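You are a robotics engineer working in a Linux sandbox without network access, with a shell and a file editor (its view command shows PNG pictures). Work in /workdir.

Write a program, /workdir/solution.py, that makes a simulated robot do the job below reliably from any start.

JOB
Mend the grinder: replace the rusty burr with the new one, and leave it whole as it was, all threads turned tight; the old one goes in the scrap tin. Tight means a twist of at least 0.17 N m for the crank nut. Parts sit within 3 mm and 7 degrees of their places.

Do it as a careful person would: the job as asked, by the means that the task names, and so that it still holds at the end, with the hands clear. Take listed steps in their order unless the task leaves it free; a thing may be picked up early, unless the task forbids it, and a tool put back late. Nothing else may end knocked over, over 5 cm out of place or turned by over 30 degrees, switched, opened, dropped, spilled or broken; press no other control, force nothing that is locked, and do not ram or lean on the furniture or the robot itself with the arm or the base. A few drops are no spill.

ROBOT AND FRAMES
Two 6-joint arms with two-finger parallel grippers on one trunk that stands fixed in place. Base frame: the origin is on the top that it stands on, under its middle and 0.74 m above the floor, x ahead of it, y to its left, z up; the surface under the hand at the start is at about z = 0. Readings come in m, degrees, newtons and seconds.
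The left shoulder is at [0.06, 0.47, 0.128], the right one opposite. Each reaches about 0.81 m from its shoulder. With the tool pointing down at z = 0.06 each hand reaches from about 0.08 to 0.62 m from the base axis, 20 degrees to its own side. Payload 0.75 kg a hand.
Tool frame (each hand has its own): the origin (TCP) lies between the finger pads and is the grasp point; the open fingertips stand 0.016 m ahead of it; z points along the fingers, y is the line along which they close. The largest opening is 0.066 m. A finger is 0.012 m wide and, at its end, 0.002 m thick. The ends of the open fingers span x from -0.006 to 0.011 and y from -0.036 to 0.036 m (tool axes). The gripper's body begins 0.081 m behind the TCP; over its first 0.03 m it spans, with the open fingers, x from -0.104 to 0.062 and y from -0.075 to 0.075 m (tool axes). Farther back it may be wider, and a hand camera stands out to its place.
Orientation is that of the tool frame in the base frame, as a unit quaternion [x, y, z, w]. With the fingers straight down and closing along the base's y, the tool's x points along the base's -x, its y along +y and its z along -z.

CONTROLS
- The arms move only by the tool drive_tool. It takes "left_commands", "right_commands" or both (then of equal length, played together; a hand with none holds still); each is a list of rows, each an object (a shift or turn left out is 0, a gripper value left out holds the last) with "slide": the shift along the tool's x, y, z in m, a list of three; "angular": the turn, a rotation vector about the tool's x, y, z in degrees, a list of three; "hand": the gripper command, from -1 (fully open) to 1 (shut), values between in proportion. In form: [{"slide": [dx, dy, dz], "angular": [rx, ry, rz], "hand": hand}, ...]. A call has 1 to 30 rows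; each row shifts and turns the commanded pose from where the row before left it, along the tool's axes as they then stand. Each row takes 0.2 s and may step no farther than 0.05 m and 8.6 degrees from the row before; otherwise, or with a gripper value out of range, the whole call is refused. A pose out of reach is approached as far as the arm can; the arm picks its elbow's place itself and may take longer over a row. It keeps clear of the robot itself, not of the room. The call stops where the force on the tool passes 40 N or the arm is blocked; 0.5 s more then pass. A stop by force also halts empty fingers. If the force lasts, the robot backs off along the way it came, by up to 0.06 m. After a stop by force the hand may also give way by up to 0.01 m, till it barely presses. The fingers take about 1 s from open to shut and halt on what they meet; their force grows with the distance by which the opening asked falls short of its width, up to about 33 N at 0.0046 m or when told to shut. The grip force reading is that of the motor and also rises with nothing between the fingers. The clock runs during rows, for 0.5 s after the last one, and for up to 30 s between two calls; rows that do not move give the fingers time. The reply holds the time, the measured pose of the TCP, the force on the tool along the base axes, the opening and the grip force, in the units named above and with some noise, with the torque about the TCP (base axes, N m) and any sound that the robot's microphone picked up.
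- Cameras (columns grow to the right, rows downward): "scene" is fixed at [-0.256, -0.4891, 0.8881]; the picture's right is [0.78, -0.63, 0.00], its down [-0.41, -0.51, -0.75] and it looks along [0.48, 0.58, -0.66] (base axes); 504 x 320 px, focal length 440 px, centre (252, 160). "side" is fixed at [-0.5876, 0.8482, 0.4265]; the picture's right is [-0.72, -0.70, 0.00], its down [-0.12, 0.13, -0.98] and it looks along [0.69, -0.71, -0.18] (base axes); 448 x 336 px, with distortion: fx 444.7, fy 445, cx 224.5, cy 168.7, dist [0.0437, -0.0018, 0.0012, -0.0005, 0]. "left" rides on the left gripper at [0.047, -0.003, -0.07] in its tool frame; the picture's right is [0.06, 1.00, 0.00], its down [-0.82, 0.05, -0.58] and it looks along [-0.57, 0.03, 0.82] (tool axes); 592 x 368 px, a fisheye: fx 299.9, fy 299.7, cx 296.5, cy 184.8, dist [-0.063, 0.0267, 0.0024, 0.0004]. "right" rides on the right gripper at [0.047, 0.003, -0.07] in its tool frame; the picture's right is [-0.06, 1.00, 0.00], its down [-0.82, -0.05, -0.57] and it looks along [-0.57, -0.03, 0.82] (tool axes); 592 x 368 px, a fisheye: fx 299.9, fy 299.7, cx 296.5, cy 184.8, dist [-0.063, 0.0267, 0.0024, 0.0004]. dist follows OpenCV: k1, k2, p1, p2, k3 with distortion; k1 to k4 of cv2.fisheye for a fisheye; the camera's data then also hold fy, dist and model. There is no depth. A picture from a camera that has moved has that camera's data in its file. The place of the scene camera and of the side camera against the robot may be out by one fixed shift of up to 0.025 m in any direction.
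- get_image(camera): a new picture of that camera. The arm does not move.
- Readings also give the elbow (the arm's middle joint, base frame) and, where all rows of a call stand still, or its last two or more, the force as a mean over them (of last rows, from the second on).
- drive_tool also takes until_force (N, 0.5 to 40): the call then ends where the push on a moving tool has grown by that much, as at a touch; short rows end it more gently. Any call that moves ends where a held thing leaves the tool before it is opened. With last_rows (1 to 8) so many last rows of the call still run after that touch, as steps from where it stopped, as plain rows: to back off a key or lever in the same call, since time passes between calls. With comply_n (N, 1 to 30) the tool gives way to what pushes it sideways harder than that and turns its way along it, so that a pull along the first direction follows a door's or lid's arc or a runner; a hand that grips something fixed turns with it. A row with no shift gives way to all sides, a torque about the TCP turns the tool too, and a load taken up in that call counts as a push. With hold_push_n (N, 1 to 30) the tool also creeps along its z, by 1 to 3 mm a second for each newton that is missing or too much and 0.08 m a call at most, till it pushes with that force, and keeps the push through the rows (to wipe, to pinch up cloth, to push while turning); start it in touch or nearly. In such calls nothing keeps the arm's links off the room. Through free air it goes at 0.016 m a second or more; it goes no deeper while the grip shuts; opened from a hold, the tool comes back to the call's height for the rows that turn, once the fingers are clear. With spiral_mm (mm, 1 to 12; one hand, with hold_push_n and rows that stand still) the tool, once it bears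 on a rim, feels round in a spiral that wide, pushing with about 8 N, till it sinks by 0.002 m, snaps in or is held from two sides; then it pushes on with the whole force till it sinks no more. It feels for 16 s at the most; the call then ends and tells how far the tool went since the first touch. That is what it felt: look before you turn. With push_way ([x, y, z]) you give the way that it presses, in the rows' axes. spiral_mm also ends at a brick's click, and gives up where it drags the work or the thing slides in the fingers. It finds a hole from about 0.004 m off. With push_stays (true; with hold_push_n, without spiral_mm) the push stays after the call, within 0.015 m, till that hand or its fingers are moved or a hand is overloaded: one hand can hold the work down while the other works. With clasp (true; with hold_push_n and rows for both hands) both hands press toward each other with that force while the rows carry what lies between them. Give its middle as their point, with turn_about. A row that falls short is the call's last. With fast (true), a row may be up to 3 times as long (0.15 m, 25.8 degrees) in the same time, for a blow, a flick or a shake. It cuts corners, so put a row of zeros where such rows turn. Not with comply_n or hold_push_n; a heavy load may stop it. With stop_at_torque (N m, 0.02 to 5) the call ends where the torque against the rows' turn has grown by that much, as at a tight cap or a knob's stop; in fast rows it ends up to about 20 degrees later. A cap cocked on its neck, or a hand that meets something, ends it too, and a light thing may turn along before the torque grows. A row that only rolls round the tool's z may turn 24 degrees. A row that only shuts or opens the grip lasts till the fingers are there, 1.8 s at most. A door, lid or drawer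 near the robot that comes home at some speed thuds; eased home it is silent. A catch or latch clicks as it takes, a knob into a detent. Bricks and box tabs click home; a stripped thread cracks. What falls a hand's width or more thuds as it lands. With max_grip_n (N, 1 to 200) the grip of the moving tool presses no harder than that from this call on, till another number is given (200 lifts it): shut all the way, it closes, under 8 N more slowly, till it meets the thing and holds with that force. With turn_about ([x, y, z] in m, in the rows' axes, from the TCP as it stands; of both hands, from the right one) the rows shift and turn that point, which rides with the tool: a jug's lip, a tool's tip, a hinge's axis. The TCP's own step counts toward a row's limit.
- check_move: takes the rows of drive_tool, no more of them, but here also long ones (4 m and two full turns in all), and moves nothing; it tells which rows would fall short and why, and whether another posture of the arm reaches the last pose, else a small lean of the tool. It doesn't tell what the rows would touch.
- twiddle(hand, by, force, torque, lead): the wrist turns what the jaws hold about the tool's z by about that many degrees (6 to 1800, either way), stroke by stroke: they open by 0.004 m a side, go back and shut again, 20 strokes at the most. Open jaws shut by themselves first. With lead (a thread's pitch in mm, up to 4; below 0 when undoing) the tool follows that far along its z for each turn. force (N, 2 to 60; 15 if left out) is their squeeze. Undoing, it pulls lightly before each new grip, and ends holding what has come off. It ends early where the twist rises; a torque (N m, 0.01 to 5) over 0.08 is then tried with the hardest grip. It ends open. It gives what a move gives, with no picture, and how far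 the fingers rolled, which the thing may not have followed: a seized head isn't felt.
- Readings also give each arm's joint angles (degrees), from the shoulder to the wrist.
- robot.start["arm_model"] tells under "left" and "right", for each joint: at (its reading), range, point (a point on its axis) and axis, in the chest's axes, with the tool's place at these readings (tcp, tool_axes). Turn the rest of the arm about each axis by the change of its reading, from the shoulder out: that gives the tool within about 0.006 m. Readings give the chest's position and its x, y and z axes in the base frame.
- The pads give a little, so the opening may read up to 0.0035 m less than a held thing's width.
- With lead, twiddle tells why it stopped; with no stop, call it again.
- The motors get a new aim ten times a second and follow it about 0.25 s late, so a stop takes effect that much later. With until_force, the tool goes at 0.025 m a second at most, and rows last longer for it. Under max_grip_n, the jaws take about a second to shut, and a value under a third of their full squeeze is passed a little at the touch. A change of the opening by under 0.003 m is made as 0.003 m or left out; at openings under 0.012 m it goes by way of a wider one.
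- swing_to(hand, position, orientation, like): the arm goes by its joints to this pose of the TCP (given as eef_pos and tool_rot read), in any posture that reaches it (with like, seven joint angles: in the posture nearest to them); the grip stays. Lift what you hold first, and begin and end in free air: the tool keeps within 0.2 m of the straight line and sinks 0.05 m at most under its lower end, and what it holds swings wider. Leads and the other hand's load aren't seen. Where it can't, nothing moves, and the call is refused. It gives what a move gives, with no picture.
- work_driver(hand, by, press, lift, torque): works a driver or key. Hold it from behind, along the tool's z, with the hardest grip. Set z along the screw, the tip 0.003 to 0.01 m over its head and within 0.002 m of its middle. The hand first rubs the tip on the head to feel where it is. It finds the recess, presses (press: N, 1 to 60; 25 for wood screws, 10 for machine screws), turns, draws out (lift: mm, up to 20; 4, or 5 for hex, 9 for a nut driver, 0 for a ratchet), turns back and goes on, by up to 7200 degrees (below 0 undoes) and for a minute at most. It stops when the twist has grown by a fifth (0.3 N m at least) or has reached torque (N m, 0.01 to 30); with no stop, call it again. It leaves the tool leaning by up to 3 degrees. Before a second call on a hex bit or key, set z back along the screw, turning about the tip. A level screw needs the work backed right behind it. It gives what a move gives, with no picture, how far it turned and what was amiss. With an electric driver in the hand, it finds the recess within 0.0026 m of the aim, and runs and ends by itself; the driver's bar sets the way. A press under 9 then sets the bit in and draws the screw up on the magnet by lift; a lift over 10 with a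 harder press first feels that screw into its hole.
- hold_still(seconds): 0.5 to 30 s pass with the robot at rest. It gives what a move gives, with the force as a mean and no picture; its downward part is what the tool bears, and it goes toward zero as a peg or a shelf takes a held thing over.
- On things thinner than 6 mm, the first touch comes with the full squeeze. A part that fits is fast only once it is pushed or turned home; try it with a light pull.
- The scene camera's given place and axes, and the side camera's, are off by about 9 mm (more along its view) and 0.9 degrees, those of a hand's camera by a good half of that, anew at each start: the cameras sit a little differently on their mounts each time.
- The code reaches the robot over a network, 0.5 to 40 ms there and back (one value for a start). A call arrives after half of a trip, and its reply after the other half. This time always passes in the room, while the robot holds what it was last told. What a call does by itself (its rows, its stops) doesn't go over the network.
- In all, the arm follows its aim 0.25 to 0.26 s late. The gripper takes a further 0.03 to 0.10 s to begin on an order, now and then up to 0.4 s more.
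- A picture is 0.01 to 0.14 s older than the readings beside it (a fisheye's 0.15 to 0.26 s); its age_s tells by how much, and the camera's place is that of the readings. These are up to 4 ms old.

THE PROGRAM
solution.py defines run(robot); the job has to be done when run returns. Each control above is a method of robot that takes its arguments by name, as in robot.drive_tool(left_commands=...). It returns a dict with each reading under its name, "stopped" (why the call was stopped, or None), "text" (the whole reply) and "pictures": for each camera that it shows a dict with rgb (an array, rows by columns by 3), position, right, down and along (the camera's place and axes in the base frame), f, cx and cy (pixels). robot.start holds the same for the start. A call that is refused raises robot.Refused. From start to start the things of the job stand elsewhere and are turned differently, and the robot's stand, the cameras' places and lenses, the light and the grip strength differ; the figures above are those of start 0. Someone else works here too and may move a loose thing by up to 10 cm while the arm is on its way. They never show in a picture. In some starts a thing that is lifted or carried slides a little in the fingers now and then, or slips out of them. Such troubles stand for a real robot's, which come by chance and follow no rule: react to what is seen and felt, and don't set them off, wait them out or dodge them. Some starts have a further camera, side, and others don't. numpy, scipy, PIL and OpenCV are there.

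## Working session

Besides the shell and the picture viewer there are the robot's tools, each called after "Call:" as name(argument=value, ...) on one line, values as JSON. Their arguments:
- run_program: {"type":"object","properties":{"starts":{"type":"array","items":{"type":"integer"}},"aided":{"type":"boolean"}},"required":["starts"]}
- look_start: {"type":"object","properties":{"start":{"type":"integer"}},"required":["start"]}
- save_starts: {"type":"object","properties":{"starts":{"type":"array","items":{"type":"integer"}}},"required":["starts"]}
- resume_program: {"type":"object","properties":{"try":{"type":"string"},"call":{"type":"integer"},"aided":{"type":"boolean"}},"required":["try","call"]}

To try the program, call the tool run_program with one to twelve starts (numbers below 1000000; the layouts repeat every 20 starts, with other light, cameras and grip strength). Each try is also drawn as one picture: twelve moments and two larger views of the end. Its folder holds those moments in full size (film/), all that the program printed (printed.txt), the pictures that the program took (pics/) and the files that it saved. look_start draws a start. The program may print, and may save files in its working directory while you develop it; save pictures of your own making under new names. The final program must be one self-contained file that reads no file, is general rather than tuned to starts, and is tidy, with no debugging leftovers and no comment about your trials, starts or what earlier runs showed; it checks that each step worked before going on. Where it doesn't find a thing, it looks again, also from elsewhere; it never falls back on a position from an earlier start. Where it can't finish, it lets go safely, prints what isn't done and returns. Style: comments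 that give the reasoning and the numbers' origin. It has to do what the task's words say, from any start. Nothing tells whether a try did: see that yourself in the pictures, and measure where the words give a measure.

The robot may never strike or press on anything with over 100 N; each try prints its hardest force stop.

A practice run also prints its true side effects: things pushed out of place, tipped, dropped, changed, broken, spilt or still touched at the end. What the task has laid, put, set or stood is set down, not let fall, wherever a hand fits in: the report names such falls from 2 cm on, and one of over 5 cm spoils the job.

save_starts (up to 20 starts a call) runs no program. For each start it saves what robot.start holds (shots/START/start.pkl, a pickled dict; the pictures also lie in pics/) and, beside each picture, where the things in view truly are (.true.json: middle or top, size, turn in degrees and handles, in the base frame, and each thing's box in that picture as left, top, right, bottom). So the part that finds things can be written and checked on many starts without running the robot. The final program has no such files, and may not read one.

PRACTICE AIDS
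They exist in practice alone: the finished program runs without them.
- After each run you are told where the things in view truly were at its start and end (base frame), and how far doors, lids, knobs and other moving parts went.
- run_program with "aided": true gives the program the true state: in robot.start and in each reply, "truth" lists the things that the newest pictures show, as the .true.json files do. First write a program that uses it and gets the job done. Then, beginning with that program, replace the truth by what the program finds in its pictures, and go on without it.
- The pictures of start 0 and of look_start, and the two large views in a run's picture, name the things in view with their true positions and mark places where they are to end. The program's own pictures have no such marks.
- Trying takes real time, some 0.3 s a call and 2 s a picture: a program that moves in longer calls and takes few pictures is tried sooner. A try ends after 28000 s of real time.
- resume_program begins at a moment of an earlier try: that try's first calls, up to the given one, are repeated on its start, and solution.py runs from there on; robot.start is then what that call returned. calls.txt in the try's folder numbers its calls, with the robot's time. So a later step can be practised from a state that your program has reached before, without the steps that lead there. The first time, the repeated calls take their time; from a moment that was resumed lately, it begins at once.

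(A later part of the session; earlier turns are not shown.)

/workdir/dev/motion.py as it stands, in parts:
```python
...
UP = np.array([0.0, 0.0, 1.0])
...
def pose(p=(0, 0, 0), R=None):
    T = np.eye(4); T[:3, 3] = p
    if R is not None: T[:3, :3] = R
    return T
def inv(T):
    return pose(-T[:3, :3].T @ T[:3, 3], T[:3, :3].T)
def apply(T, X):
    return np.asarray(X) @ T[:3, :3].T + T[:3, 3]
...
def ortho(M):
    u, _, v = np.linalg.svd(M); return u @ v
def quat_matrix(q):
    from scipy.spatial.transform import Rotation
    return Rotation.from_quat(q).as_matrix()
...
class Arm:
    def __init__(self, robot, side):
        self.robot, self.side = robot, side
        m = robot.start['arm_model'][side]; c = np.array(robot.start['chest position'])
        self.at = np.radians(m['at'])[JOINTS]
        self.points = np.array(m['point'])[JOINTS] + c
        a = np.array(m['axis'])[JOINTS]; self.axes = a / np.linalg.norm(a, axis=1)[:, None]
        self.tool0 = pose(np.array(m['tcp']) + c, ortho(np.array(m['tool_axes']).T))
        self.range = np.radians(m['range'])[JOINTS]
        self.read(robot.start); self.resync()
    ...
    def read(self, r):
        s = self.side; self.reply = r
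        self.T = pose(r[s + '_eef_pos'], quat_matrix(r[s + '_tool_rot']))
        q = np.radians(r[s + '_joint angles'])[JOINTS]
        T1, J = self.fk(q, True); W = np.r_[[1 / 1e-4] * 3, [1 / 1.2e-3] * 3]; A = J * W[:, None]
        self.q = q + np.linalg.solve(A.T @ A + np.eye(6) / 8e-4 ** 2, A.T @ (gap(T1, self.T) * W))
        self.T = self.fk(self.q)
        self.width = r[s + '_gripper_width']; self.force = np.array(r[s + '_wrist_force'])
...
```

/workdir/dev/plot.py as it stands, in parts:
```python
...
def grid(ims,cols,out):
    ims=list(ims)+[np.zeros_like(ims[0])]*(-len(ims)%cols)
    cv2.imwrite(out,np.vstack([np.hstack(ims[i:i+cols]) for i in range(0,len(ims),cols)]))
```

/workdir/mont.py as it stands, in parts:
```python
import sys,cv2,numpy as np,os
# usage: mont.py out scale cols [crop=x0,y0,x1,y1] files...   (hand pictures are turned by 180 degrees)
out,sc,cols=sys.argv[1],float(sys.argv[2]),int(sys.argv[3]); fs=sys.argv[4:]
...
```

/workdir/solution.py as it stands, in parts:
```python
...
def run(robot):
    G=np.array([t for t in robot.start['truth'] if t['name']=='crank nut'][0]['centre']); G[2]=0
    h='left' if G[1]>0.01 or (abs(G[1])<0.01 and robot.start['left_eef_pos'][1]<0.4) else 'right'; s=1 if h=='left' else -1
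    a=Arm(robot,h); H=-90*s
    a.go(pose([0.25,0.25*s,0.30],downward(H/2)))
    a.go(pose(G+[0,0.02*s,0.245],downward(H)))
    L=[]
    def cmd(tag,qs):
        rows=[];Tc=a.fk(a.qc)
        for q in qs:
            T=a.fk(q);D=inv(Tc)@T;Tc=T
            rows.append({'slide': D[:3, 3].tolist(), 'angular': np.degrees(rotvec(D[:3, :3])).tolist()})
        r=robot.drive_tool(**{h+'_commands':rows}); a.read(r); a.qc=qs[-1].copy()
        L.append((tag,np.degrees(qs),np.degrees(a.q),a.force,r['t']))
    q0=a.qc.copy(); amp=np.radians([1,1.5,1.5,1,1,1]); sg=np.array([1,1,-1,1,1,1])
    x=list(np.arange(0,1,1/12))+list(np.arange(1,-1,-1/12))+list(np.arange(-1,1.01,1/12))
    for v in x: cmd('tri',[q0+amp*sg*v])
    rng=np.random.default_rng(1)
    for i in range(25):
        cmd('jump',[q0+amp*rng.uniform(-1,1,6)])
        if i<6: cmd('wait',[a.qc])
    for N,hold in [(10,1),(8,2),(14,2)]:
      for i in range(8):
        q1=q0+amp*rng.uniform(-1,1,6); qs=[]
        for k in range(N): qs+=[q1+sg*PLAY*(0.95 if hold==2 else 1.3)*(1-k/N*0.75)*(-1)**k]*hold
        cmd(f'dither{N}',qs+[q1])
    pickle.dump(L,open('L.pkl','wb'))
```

View /workdir/v/a.png

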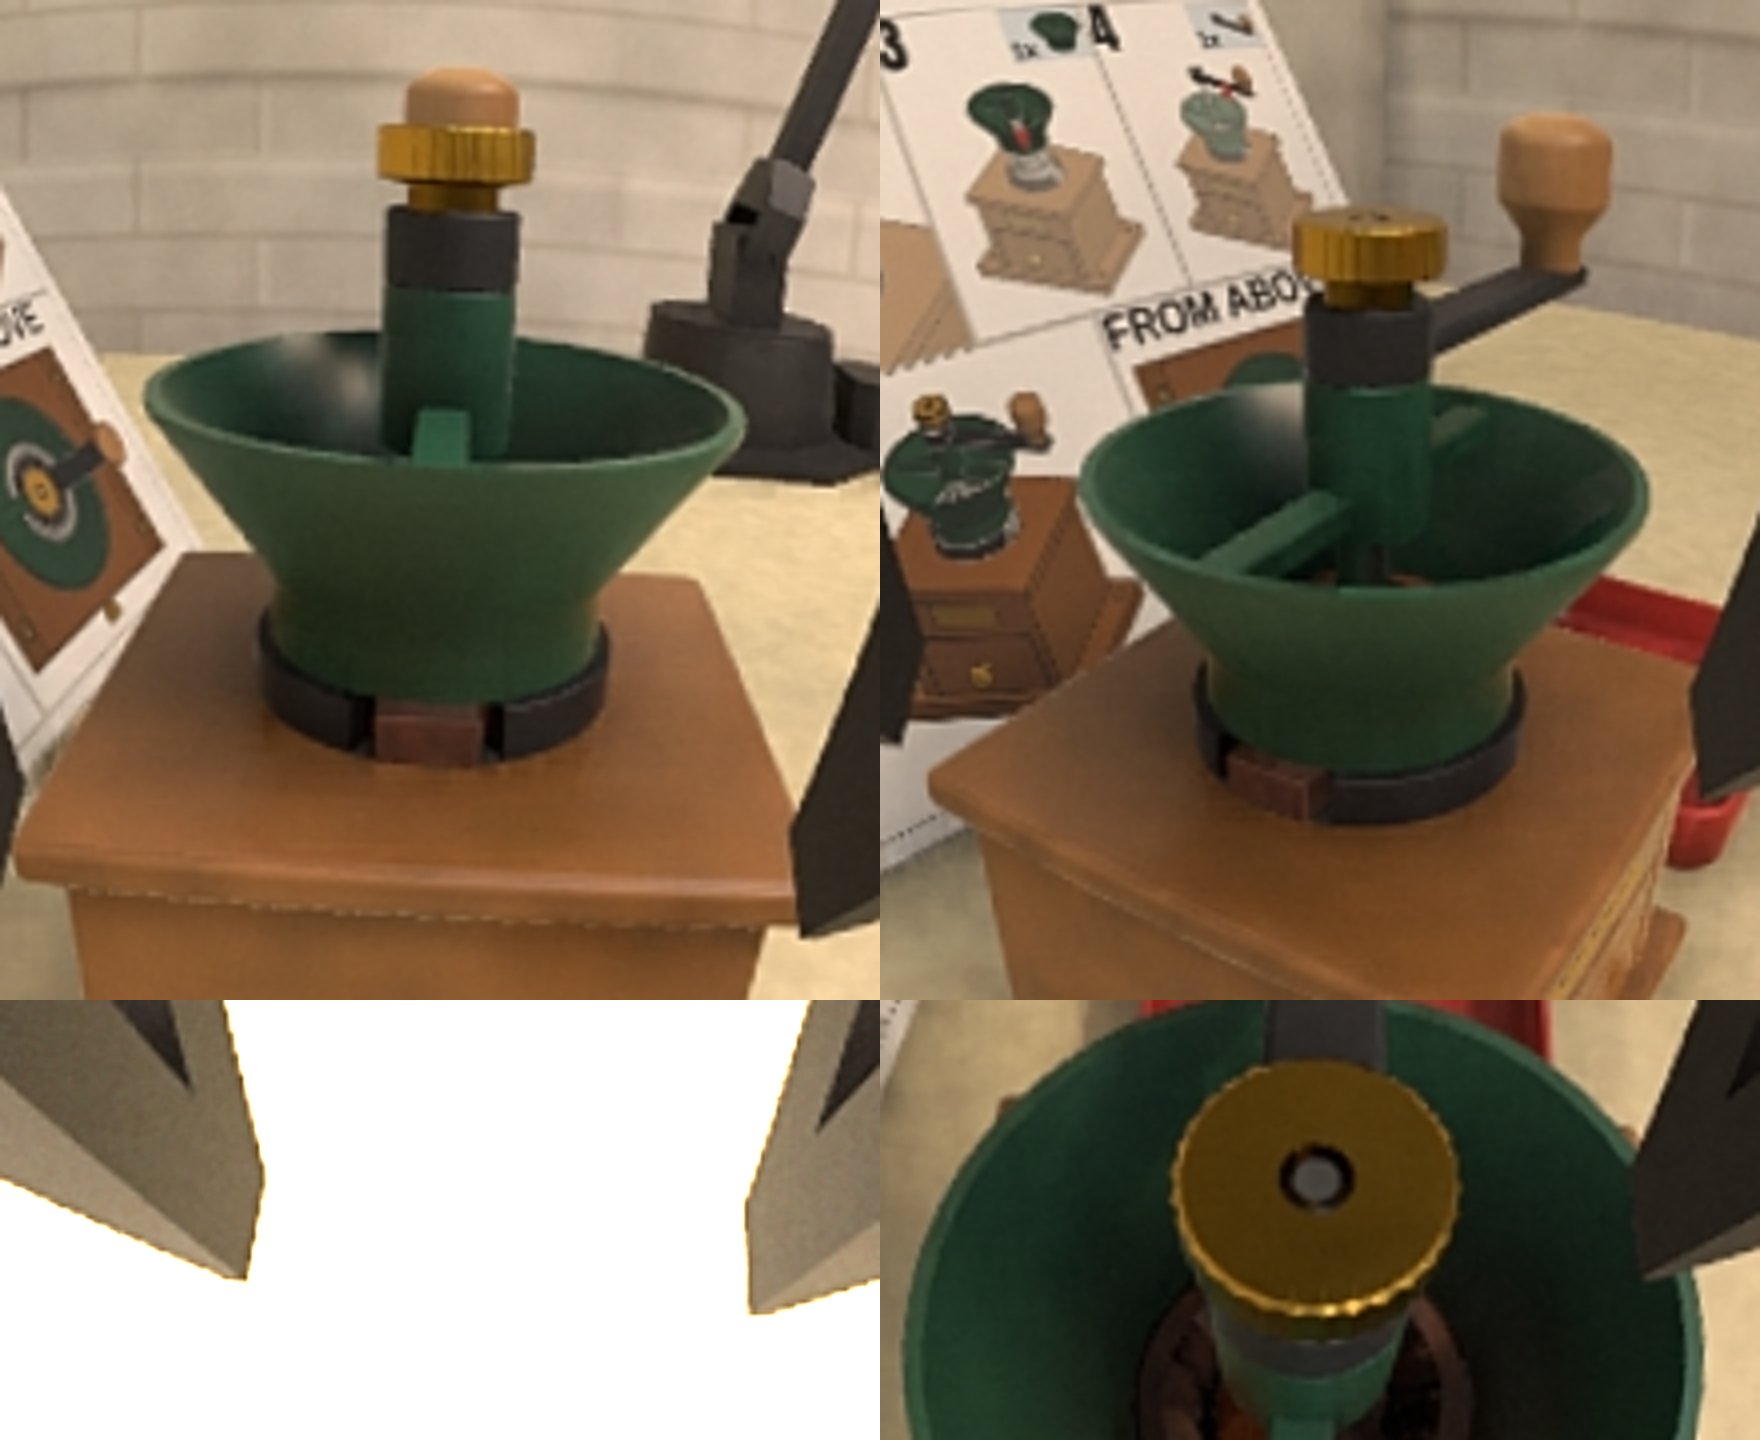

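```bash
cd /workdir; cat > dev/vis.py <<'E'
import math
import numpy as np, cv2
from motion import *

class View:
    def __init__(self, pic):
        self.rgb = np.asarray(pic['rgb'], np.float32)
        self.h, self.w = self.rgb.shape[:2]
        self.f = np.array([pic['f'], pic.get('fy', pic['f'])]); self.c = np.array([pic['cx'], pic['cy']])
        self.dist = np.asarray(pic.get('dist', np.zeros(5)), float); self.fisheye = pic.get('model') == 'fisheye'
        self.T = pose(pic['position'], ortho(np.array([pic['right'], pic['down'], pic['along']]).T))
    def project(self, X):
        X = np.asarray(X, float); k = self.dist
        if self.fisheye:
            r = np.hypot(X[..., 0], X[..., 1]) + 1e-12; t = np.minimum(np.arctan2(r, X[..., 2]), 1.5); t2 = t * t
            xy = X[..., :2] * (t * (1 + t2 * (k[0] + t2 * (k[1] + t2 * (k[2] + t2 * k[3])))) / r)[..., None]
        else:
            xy = X[..., :2] / np.maximum(X[..., 2:], 1e-3); r2 = np.minimum((xy ** 2).sum(-1, keepdims=True), 2)
            xy = xy * (1 + r2 * (k[0] + r2 * k[1]))
        return xy * self.f + self.c - PIX
    def rays(self, uv):
        xy = (np.asarray(uv, float) + PIX - self.c) / self.f; k = self.dist
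        d = np.linalg.norm(xy, axis=-1, keepdims=True) + 1e-12; t = d
        for _ in range(8):
            t2 = t * t; t = d / (1 + t2 * (k[0] + t2 * (k[1] + (t2 * (k[2] + t2 * k[3]) if self.fisheye else 0))))
        if not self.fisheye: t = np.arctan(t)
        return np.concatenate([xy / d * np.sin(t), np.cos(t)], -1)
PIX = 0.0

class Lathe:
    def __init__(self, stuff, profile, at=(0, 0), rims=None):
        self.stuff, self.profile, self.at = stuff, np.array(profile, float) / 1000, np.array([*at, 0]) / 1000
        self.rims = range(len(profile)) if rims is None else rims
    def hit(self, o, D):
        o = o - self.at; best = np.full(len(D), np.inf)
        with np.errstate(divide='ignore', invalid='ignore'):
            for (r0, z0), (r1, z1) in zip(self.profile[:-1], self.profile[1:]):
                if abs(z1 - z0) < 1e-9:
                    t = (z0 - o[2]) / D[:, 2]; r = np.hypot(o[0] + t * D[:, 0], o[1] + t * D[:, 1])
                    best = np.where((t > 0) & (t < best) & (r >= min(r0, r1)) & (r <= max(r0, r1)), t, best); continue
                k = (r1 - r0) / (z1 - z0); ro = r0 + k * (o[2] - z0)
                a = D[:, 0] ** 2 + D[:, 1] ** 2 - (k * D[:, 2]) ** 2; b = o[0] * D[:, 0] + o[1] * D[:, 1] - ro * k * D[:, 2]
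                s = np.sqrt(b * b - a * (o[0] ** 2 + o[1] ** 2 - ro ** 2))
                for t in ((-b - s) / a, (-b + s) / a):
                    z = o[2] + t * D[:, 2]
                    best = np.where((t > 0) & (t < best) & (z >= min(z0, z1)) & (z <= max(z0, z1)), t, best)
        return best
    def edges(self, o, step, counts=None):
        o = o - self.at; P, Tn = [], []; rho = math.hypot(o[0], o[1]) + 1e-9; phi = math.atan2(o[1], o[0])
        for i in self.rims:
            r, z = self.profile[i]
            if r > 0:
                a = np.linspace(0, 2 * np.pi, counts(max(12, int(2 * np.pi * r / step))), endpoint=False)
                P.append(np.c_[r * np.cos(a), r * np.sin(a), np.full(len(a), z)]); Tn.append(np.c_[-np.sin(a), np.cos(a), 0 * a])
        for (r0, z0), (r1, z1) in zip(self.profile[:-1], self.profile[1:]):
            if abs(z1 - z0) < 0.002: continue
            k = (r1 - r0) / (z1 - z0); c = (r0 + k * (o[2] - z0)) / rho
            n = counts(max(1, int(abs(z1 - z0) / step)) if abs(c) < 0.98 else 0); s = (np.arange(n) + 0.5) / max(n, 1)
            for sign in (-1, 1):
                a = phi + sign * math.acos(np.clip(c, -1, 1)); e = np.array([math.cos(a), math.sin(a), 0])
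                A, B = r0 * e + z0 * UP, r1 * e + z1 * UP
                P.append(A + s[:, None] * (B - A)); Tn.append(np.tile((B - A) / np.linalg.norm(B - A), (n, 1)))
        return np.vstack(P) + self.at, np.vstack(Tn)

class Box:
    def __init__(self, stuff, x, y, z):
        self.stuff = stuff; self.lo, self.hi = np.array([x, y, z], float).T / 1000
    def hit(self, o, D):
        with np.errstate(divide='ignore', invalid='ignore'):
            a, b = (self.lo - o) / D, (self.hi - o) / D
        near, far = np.minimum(a, b).max(1), np.maximum(a, b).min(1)
        return np.where((near <= far) & (near > 0), near, np.inf)
    def edges(self, o, step, counts=None):
        P, Tn = [], []
        for i in range(3):
            j, k = (i + 1) % 3, (i + 2) % 3; L = self.hi[i] - self.lo[i]
            n = counts(int(L / step)); s = (np.arange(n) + 0.5) / max(n, 1)
            for a in (self.lo, self.hi):
                for b in (self.lo, self.hi):
                    p = np.zeros((n, 3)); p[:, i] = self.lo[i] + s * L; p[:, j] = a[j]; p[:, k] = b[k]
                    P.append(p); Tn.append(np.tile(np.eye(3)[i], (n, 1)))
        return np.vstack(P), np.vstack(Tn)

def cast(items, D):
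    """items: [(solid, pose in camera)], D rays in camera -> depth, index"""
    t = np.array([s.hit(inv(T)[:3, 3], D @ T[:3, :3]) for s, T in items])
    return t.min(0), np.where(np.isfinite(t.min(0)), t.argmin(0), -1)

def sample(img, uv):
    uv = np.asarray(uv, np.float32); sh = uv.shape[:-1]; m = uv.reshape(sh[0], -1, 2)
    return cv2.remap(img, m[..., 0], m[..., 1], cv2.INTER_LINEAR, borderMode=cv2.BORDER_REPLICATE).reshape(*sh, *img.shape[2:])
E
cat > dev/geo.py <<'E'
from vis import *
P0=dict(tx=62,ty=62,tz0=90,tz=97,bx=56,by=56,px=62,py=76,pz=8,sr=32,sz=107,hf=28.5,hz1=120,hR=50.5,hz=150,hub=10.3,hubz0=138,crh=10.5,nn=7,nz=186,nr=12.4,
  ky=-82,kr=13,kz0=193,kz1=206,kt=10,kn=7,kz2=186,aw=7,az0=172,az1=177,bw=3.5,bz=147,bl=44,bore=3.2,bi=21.5,bo=25)
def model(p):
    g=type('o',(),p)
    return dict(
     body=[Box('wood',(-g.tx,g.tx),(-g.ty,g.ty),(g.tz0,g.tz)),Box('wood',(-g.bx,g.bx),(-g.by,g.by),(g.pz,g.tz0)),Box('wood',(-g.px,g.px),(-g.py,g.py),(0,g.pz)),
           Lathe('black',[(g.sr,g.tz),(g.sr,g.sz),(26,g.sz)],rims=[0,1])],
     burr=[Lathe('rust',[(g.bo,97),(g.bo,119),(g.bi,119)],rims=[])],
     hopper=[Lathe('green',[(g.hf,107),(g.hf,g.hz1),(g.hR,g.hz-1),(g.hR,g.hz),(g.hR-2.5,g.hz),(25.5,g.hz1)],rims=[0,2,3]),Lathe('green',[(g.hub,g.hubz0),(g.hub,169),(5,169)]),Box('green',(-g.bw,g.bw),(-g.bl,g.bl),(g.bz-5,g.bz))],
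     crank=[Lathe('black',[(g.crh,169),(g.crh,181),(4,181)],rims=[0,1]),Box('black',(-g.aw,g.aw),(g.ky,0),(g.az0,g.az1)),Lathe('knob',[(g.kn,g.az1),(g.kn,g.kz2),(g.kr,g.kz0),(g.kr,g.kz1),(g.kt,209),(0,209)],at=(0,g.ky))],
     nut=[Lathe('brass',[(g.nn,181),(g.nn,g.nz),(g.nr,g.nz),(g.nr,195),(g.bore,195)],rims=[0,2,3])])
def outline(view,items,which,step=0.003,counts=lambda n:n):
    """visible edge samples"""
    out=[]
    for i,(s,T) in enumerate(items):
        if i not in which: continue
        P,Tn=s.edges(inv(T)[:3,3],step,counts)
        out.append((np.full(len(P),i),P,Tn,apply(T,P),Tn@T[:3,:3].T))
    idx,P,Tn,X,Tc=[np.concatenate(a) for a in zip(*out)]
    uv=view.project(X); t=view.project(X+1e-4*Tc)-uv; t/=np.linalg.norm(t,axis=1)[:,None]+1e-12; n=np.c_[t[:,1],-t[:,0]]
    d=np.linalg.norm(X,axis=1)
    d1,i1=cast(items,view.rays(uv+1.5*n)); d2,i2=cast(items,view.rays(uv-1.5*n)); d0,_=cast(items,X/d[:,None])
    flip=(i1==idx)&(i2!=idx); n[flip]*=-1; inner=np.where(flip,i1,i2); outer=np.where(flip,i2,i1)
    names=np.array([s.stuff for s,_ in items]+['none'])
    ok=(d0>d-0.004)&(inner==idx)&(names[inner]!=names[outer])&(uv>3).all(1)&(uv<[view.w-4,view.h-4]).all(1)
    return dict(ok=ok,idx=idx,P=P,X=X,uv=uv,n=n,inner=names[inner],outer=names[outer])
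def draw(view,sets,s=3,crop=None,gain=1):
    im=cv2.resize(np.clip(view.rgb[:,:,::-1]*gain,0,255).astype(np.uint8),None,fx=s,fy=s,interpolation=cv2.INTER_CUBIC)
    for uv,c in sets:
        for u in uv: cv2.circle(im,tuple(np.round(((u+0.5)*s-0.5)*8).astype(int)),8,c,-1,cv2.LINE_AA,3)
    if view.fisheye: im=im[::-1,::-1]
    if crop: im=im[crop[1]*s:crop[3]*s,crop[0]*s:crop[2]*s]
    return np.ascontiguousarray(im)
def shots(path,cam=None):
    import pickle
    L=pickle.load(open(path+'/log.pkl','rb')); out=[]; last=L[0][2]
    for n,k,r in L:
        if 'left_eef_pos' in r: last=r
        if n=='get_image' and (cam is None or k['camera']==cam): out.append((View(r['pictures'][k['camera']]),last,k['camera'],r.get('truth')))
    return L[0][2],out
E
cd dev; python3 - <<'E'
from geo import *; from plot import grid
ims=[]
for run,G in [('004_start0',[.245,.1,0]),('004_start4',[.245,0,0])]:
  st,S=shots('../runs/'+run)
  for k in (6,10,15):
    v=S[k][0]; T=inv(v.T)@pose(G); items=[(s,T) for p in model(P0).values() for s in p]
    o=outline(v,items,range(len(items))); ims.append(draw(v,[(o['uv'][o['ok']],(255,255,0))],2,(150,0,450,368)))
grid(ims,3,'../v/a.png')
E
```

```text
(no output)
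```

View /workdir/v/a.png

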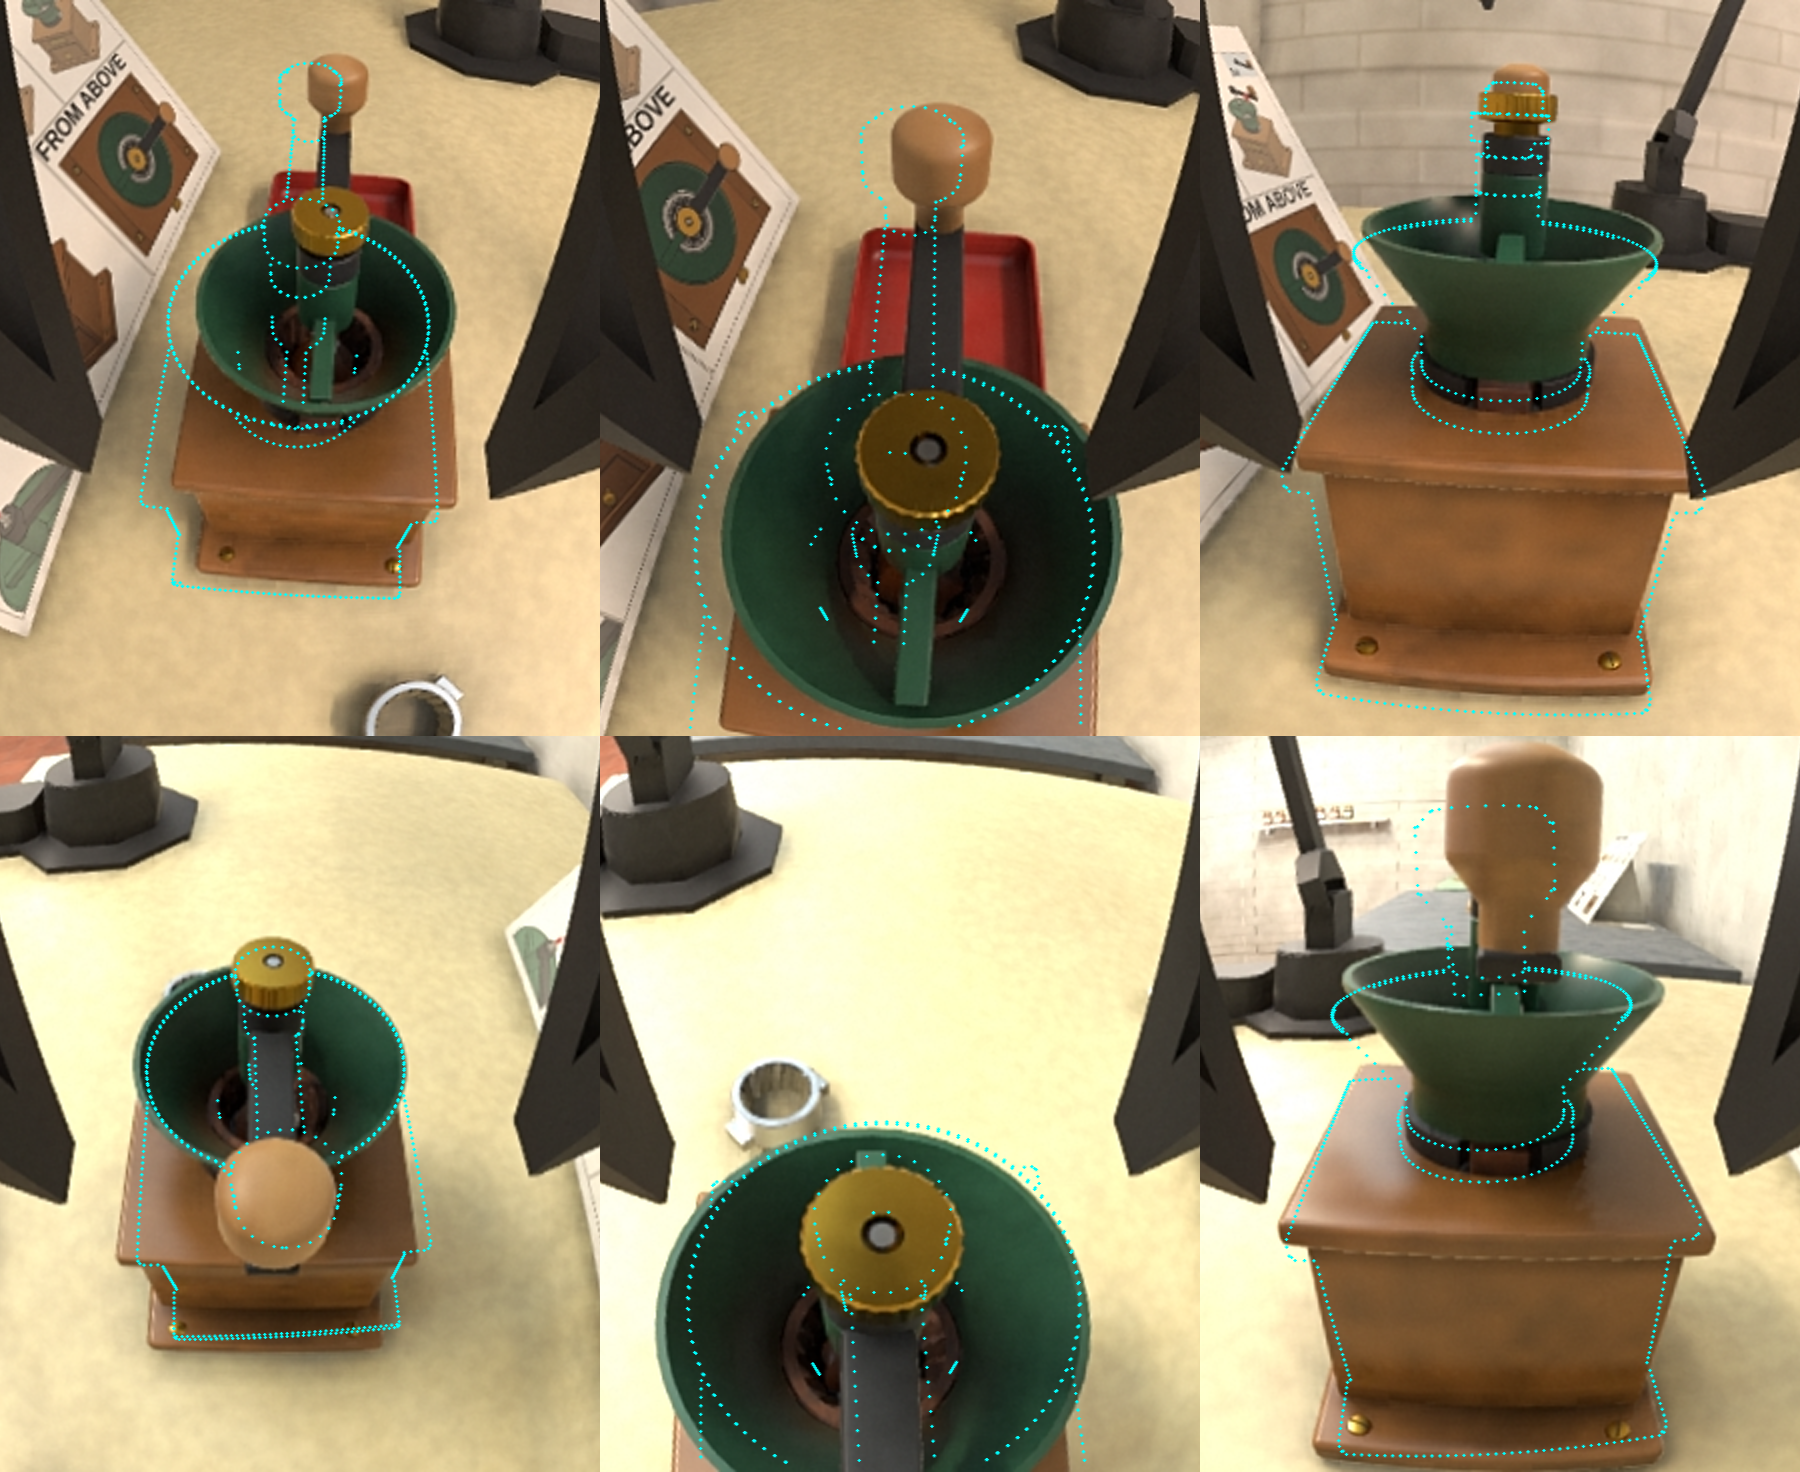

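```bash
cd /workdir/dev; cat >> vis.py <<'E'

STUFF = {  # log(r/g), log(g/b), log brightness, and their spreads
 'table': ((0.11, 0.30, 5.25), (0.07, 0.10, 0.30)),
 'wood':  ((0.48, 0.55, 4.55), (0.11, 0.16, 0.40)),
 'green': ((-0.50, 0.36, 3.85), (0.25, 0.18, 0.55)),
 'brass': ((0.33, 1.40, 4.40), (0.13, 0.40, 0.60)),
 'knob':  ((0.34, 0.42, 5.00), (0.07, 0.10, 0.28)),
 'black': ((0.09, 0.08, 3.80), (0.10, 0.11, 0.45)),
 'red':   ((1.35, 0.12, 4.25), (0.35, 0.18, 0.45)),
 'rust':  ((0.48, 0.18, 3.75), (0.17, 0.13, 0.50)),
 'steel': ((0.06, 0.09, 5.10), (0.08, 0.10, 0.45)),
}
def features(rgb):
    x = np.log(rgb + 8); return np.stack([x[..., 0] - x[..., 1], x[..., 1] - x[..., 2], np.log(rgb.mean(-1) + 8)], -1)
def classify(view):
    f = features(cv2.GaussianBlur(view.rgb, (0, 0), 0.7))
    like = {k: np.exp(-0.5 * (((f - np.float32(m)) / np.float32(s)) ** 2).sum(-1)) / np.float32(np.prod(s)) for k, (m, s) in STUFF.items()}
    tot = sum(like.values()) + 0.05
    view.like = {k: v / tot for k, v in like.items()}
    view.root = cv2.GaussianBlur(view.rgb, (0, 0), 0.6)

def search(view, uv, n, stuff, reach):
    s = np.arange(-reach - 2, reach + 2.01, 0.5); t = np.c_[-n[:, 1], n[:, 0]]
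    pts = uv[:, None, None] + s[None, :, None, None] * n[:, None, None] + np.array([-1, 0, 1])[None, None, :, None] * t[:, None, None]
    c = sample(view.root, pts).mean(2); L = np.zeros(c.shape[:2])
    for k in set(stuff): m = stuff == k; L[m] = sample(view.like[k], pts[m]).mean(2)
    G = np.linalg.norm(c[:, 2:] - c[:, :-2], axis=2)[:, 2:-2]
    level = c.mean(2)[:, 4:-4] + 20
    gate = np.clip(L[:, :-8] - L[:, 8:], 0, 1); g = G[:, 1:-1]
    peak = (g >= G[:, :-2]) & (g > G[:, 2:])
    E = peak * gate * np.minimum(g / level / 0.12, 1) * (1 + 0.3 * np.minimum(g / level, 1)) * (1 - 0.3 * (s[4:-4] / reach) ** 2)
    i = E.argmax(1); r = np.arange(len(uv)); a, b, d = G[r, i], G[r, i + 1], G[r, i + 2]
    off = s[4:-4][i] + 0.25 * (a - d) / np.minimum(a - 2 * b + d, -1e-6)
    return off, np.minimum(E[r, i] / 0.5, 1) * (E[r, i] > 0.12)

def shift_search(view, uv, n, stuff, reach):
    g = np.arange(-reach, reach + 1, 2.0); S = np.stack(np.meshgrid(g, g), -1).reshape(-1, 2); tot = np.zeros(len(S))
    for k in set(stuff):
        m = np.flatnonzero(stuff == k); w = len(m) ** 0.5; m = m[::max(1, len(m) // 60)]
        L = cv2.GaussianBlur(view.like[k], (0, 0), 2)
        p = uv[m][:, None] + S[None]; d = 4 * n[m][:, None]
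        tot += w * (sample(L, p - d) - sample(L, p + d)).mean(0)
    return S[tot.argmax()]

def jac(view, X, n, c):
    e = 1e-5; u0 = view.project(X)
    g = np.stack([((view.project(X + e * a) - u0) * n).sum(1) / e for a in np.eye(3)], 1)
    return np.c_[g, np.cross(X - c, g)]
E
cat > ba.py <<'E'
from geo import *; from plot import grid
import pickle,sys,time
np.set_printoptions(suppress=True,precision=2,linewidth=200)
def fingermask(v):
    m=((v.like['black']>0.3)|(v.rgb.max(2)<30)).astype(np.uint8); m[:,225:368]=0
    m=cv2.morphologyEx(m,cv2.MORPH_OPEN,np.ones((9,9)))
    return cv2.dilate(m,np.ones((11,11)))
def fit(v,solids,T,coarse=True,reaches=(14,10,7,5,3,3,2,2)):
    c0=np.array([0,0,.14])
    for it,reach in enumerate(([40] if coarse else [])+list(reaches)):
        o=outline(v,[(s,T) for s in solids],range(len(solids))); ok=o['ok']&(sample(v.fm,o['uv'][:,None])[:,0]==0)
        uv,n,X,st=o['uv'][ok],o['n'][ok],o['X'][ok],o['inner'][ok]; c=apply(T,c0)
        if reach==40:
            S=shift_search(v,uv,n,st,reach); u=view_c=v.project(c); a,b=v.rays(u),v.rays(u+S)
            T=pose(R=rot(np.cross(a,b)))@T; continue
        off,w=search(v,uv,n,st,reach); J=jac(v,X,n,c); d=np.zeros(6)
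        for k in range(6):
            r=off-J@d; W=w/(1+(r/max(0.5,reach/5))**2)
            d=np.linalg.solve(J.T@(J*W[:,None])+np.diag([1/.01**2]*3+[1/.05**2]*3),J.T@(W*off))
        T=pose(c+d[:3],rot(d[3:]))@pose(-c)@T
    r=off-J@d
    return T,dict(ok=ok,uv=uv,n=n,off=off,w=w,r=r,st=st,good=(w>0)&(np.abs(r)<1))
def flat(p): return [s for q in model(p).values() for s in q]
if __name__=='__main__':
  D=[]
  for run,G in [('004_start0',[.245,.1,0]),('004_start4',[.245,0,0])]:
    st,S=shots('../runs/'+run)
    for v,r,cam,_ in S[6:]:
        classify(v); v.fm=fingermask(v); t=time.time(); T,f=fit(v,flat(P0),inv(v.T)@pose(G)); D.append([v,T,G,r,cam,f]); print(f['good'].mean().round(2),end=' ')
  p=dict(P0); free=[k for k in p if k not in ('bore','bi','bo','bw','bz','bl','hubz0','tz')]
  for it in range(5):
    Hs=np.diag([1/2.0**2]*len(free)); g=Hs@np.array([P0[k]-p[k] for k in free]); 
    for d in D:
        v,T=d[:2]; T,f=fit(v,flat(p),T,False,(5,4) if it<3 else (3,2)); d[1]=T; d[5]=f
        rec=[]; 
        def rc(n): rec.append(n); return n
        def pts(p,counts): return np.vstack([apply(T,s.edges(inv(T)[:3,3],0.003,counts)[0]) for s in flat(p)])
        o=outline(v,[(s,T) for s in flat(p)],range(len(flat(p))),counts=rc); ok=o['ok']&(sample(v.fm,o['uv'][:,None])[:,0]==0)
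        uv,n,X=o['uv'][ok],o['n'][ok],o['X'][ok]; off,w=search(v,uv,n,o['inner'][ok],5 if it<3 else 2.5); W=w/(1+(off/(2 if it<3 else .7))**2)
        B=[]
        for k in free:
            i=iter(rec); B.append(((v.project(pts({**p,k:p[k]+0.01},lambda n:next(i))[ok])-uv)*n).sum(1)/0.01)
        B=np.array(B).T; A=jac(v,X,n,T[:3,3]); AW=A*W[:,None]; M=np.linalg.inv(A.T@AW)
        Bp=B-A@M@(AW.T@B); Hs+=Bp.T@(Bp*W[:,None]); g+=Bp.T@(W*off)
    dp=np.linalg.solve(Hs,g)
    for k,x in zip(free,dp): p[k]+=x
    print('\n',it,np.mean([d[5]['good'].mean() for d in D]).round(3),np.mean([d[5]['r'][d[5]['good']].std() for d in D]).round(3))
  print({k:round(float(x),2) for k,x in p.items()}); print(dict(zip(free,np.sqrt(np.diag(np.linalg.inv(Hs))).round(2).tolist())))
  pickle.dump(p,open('p.pkl','wb'))
  for v,T,G,r,cam,f in D:
    Tt=pose(r[cam+'_eef_pos'],quat_matrix(r[cam+'_tool_rot'])); true=pose(G)@inv(T)@inv(v.T)@Tt; e=gap(Tt,true)
    print(cam,np.round(r[cam+'_joint angles'])[JOINTS],e[:3]*1000,np.degrees(e[3:]),'tool',np.degrees(Tt[:3,:3].T@e[3:]),f['good'].mean().round(2))
  grid([draw(D[k][0],[(D[k][5]['uv'][D[k][5]['good']],(255,255,0)),(D[k][5]['uv'][~D[k][5]['good']],(255,0,255))],2,(150,0,450,368)) for k in (0,4,10,11,15,21)],3,'../v/a.png')
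E
time python3 ba.py
```

```text
0.6 0.63 0.58 0.65 0.6 0.61 0.55 0.62 0.58 0.53 0.5 0.54 0.6 0.7 0.79 0.74 0.63 0.53 0.56 0.5 0.36 0.38 
 0 0.559 0.485

 1 0.657 0.458

 2 0.723 0.44

 3 0.758 0.422

 4 0.76 0.416
{'tx': 60.03, 'ty': 60.49, 'tz0': 89.16, 'tz': 97.0, 'bx': 54.53, 'by': 54.48, 'px': 60.79, 'py': 76.94, 'pz': 10.57, 'sr': 31.94, 'sz': 106.21, 'hf': 29.11, 'hz1': 119.46, 'hR': 50.2, 'hz': 151.94, 'hub': 10.88, 'hubz0': 138.0, 'crh': 10.89, 'nn': 7.14, 'nz': 186.71, 'nr': 12.49, 'ky': -82.4, 'kr': 12.87, 'kz0': 189.01, 'kz1': 203.86, 'kt': 7.59, 'kn': 6.98, 'kz2': 181.13, 'aw': 6.85, 'az0': 169.85, 'az1': 173.74, 'bw': 3.5, 'bz': 147.0, 'bl': 44.0, 'bore': 3.2, 'bi': 21.5, 'bo': 25.0}
{'tx': 0.08, 'ty': 0.15, 'tz0': 0.27, 'bx': 0.19, 'by': 0.33, 'px': 0.16, 'py': 0.16, 'pz': 0.5, 'sr': 0.08, 'sz': 0.38, 'hf': 0.1, 'hz1': 0.29, 'hR': 0.07, 'hz': 0.07, 'hub': 0.05, 'crh': 0.05, 'nn': 0.17, 'nz': 0.12, 'nr': 0.04, 'ky': 0.16, 'kr': 0.04, 'kz0': 0.15, 'kz1': 0.15, 'kt': 0.17, 'kn': 0.08, 'kz2': 0.32, 'aw': 0.04, 'az0': 0.12, 'az1': 0.12}
left [ 56.  -6.  91.   0.  96. -34.] [ 4.91  0.53 -0.56] [ 1.74 -1.31  1.66] tool [-1.29  1.72 -1.69] 0.84
left [ 59.   1.  83.   0.  97. -31.] [ 4.93  0.74 -0.98] [ 1.44 -1.37  1.63] tool [-1.37  1.43 -1.65] 0.8
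left [ 62.   6.  81.   0.  93. -29.] [ 4.91  0.5  -0.61] [ 1.47 -1.4   1.5 ] tool [-1.4   1.49 -1.49] 0.79
left [ 61.   5.  84.   4.  83. -29.] [ 4.82  0.62 -1.35] [ 1.54 -1.08  1.32] tool [-1.28  1.54 -1.12] 0.88
left [ 63.  11.  78.  -0.  92. -27.] [ 5.01 -0.02 -0.72] [ 1.58 -1.46  1.43] tool [-1.45  1.59 -1.44] 0.86
left [64.  2. 86. -0. 91.  4.] [ 5.63  1.35 -0.85] [ 1.22 -1.74  1.51] tool [-2.11  0.19 -1.52] 0.81
left [67.  4. 85.  0. 91. 37.] [ 6.39  1.56 -0.62] [ 1.43 -1.76  1.46] tool [-2.12 -0.82 -1.45] 0.68
left [ 58.   6.  82.  -0.  92. -62.] [ 4.27  0.38 -0.9 ] [ 1.56 -1.02  1.43] tool [-0.1   1.87 -1.42] 0.71
left [ 50. -14. 108.  10.  74. -42.] [ 3.79  1.36 -1.75] [ 1.87 -0.63  1.23] tool [-0.92  1.89 -0.99] 0.85
left [ 39. -20. 129.  28.  54. -64.] [ 1.25  1.76 -2.11] [2.07 0.22 0.4 ] tool [-0.01  2.07 -0.45] 0.79
left [ 68. -31. 131.  -5.  50.  10.] [ 5.33  1.34 -0.65] [ 1.04 -0.96  0.84] tool [-1.59  0.43 -0.03] 0.75
right [ 64.  12.  69.  -0. 100. -27.] [  0.97   7.43 -12.34] [ 0.73 -2.71  2.2 ] tool [ 2.72 -0.74 -2.19] 0.79
right [ 66.  20.  56.   0. 104. -24.] [  0.48   8.07 -11.98] [ 0.93 -2.59  2.08] tool [ 2.59 -0.92 -2.08] 0.74
right [ 67.  26.  51.  -0. 103. -23.] [ -0.27   8.35 -11.84] [ 1.04 -2.76  2.11] tool [ 2.75 -1.05 -2.12] 0.81
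right [ 67.  24.  55.   4.  92. -23.] [ -0.77  10.84 -11.17] [ 1.05 -3.17  3.14] tool [ 2.58 -1.06 -3.63] 0.85
right [ 68.  33.  42.  -0. 104. -22.] [ -0.62   9.28 -12.07] [ 1.03 -2.77  1.53] tool [ 2.74 -1.05 -1.57] 0.77
right [69. 22. 58.  0. 99.  9.] [  1.5    8.69 -11.95] [ 1.11 -3.04  2.48] tool [ 2.1  -2.45 -2.49] 0.83
right [ 72.  25.  55.   0. 101.  42.] [  3.17   7.74 -11.35] [ 1.01 -2.7   2.42] tool [ 0.48 -2.85 -2.41] 0.71
right [ 65.  26.  52.   0. 101. -56.] [ 0.01  8.65 -9.18] [-0.52 -1.35  3.15] tool [ 0.86  1.08 -3.18] 0.53
right [ 60.   2.  91.   8.  75. -31.] [  0.56  10.29 -11.06] [ 0.36 -3.29  2.74] tool [ 2.49 -0.34 -3.48] 0.76
right [ 54.  -7. 115.  24.  49. -49.] [ -1.97  12.67 -10.35] [ 0.22 -3.81  3.  ] tool [ 1.77 -0.2  -4.52] 0.51
right [ 75. -11. 116. -10.  48.  20.] [ 2.69 15.89 -5.04] [ 0.59 -3.42  3.53] tool [ 0.62 -2.25 -4.36] 0.64
real	0m14.967s
user	0m14.794s
sys	0m0.348s
```

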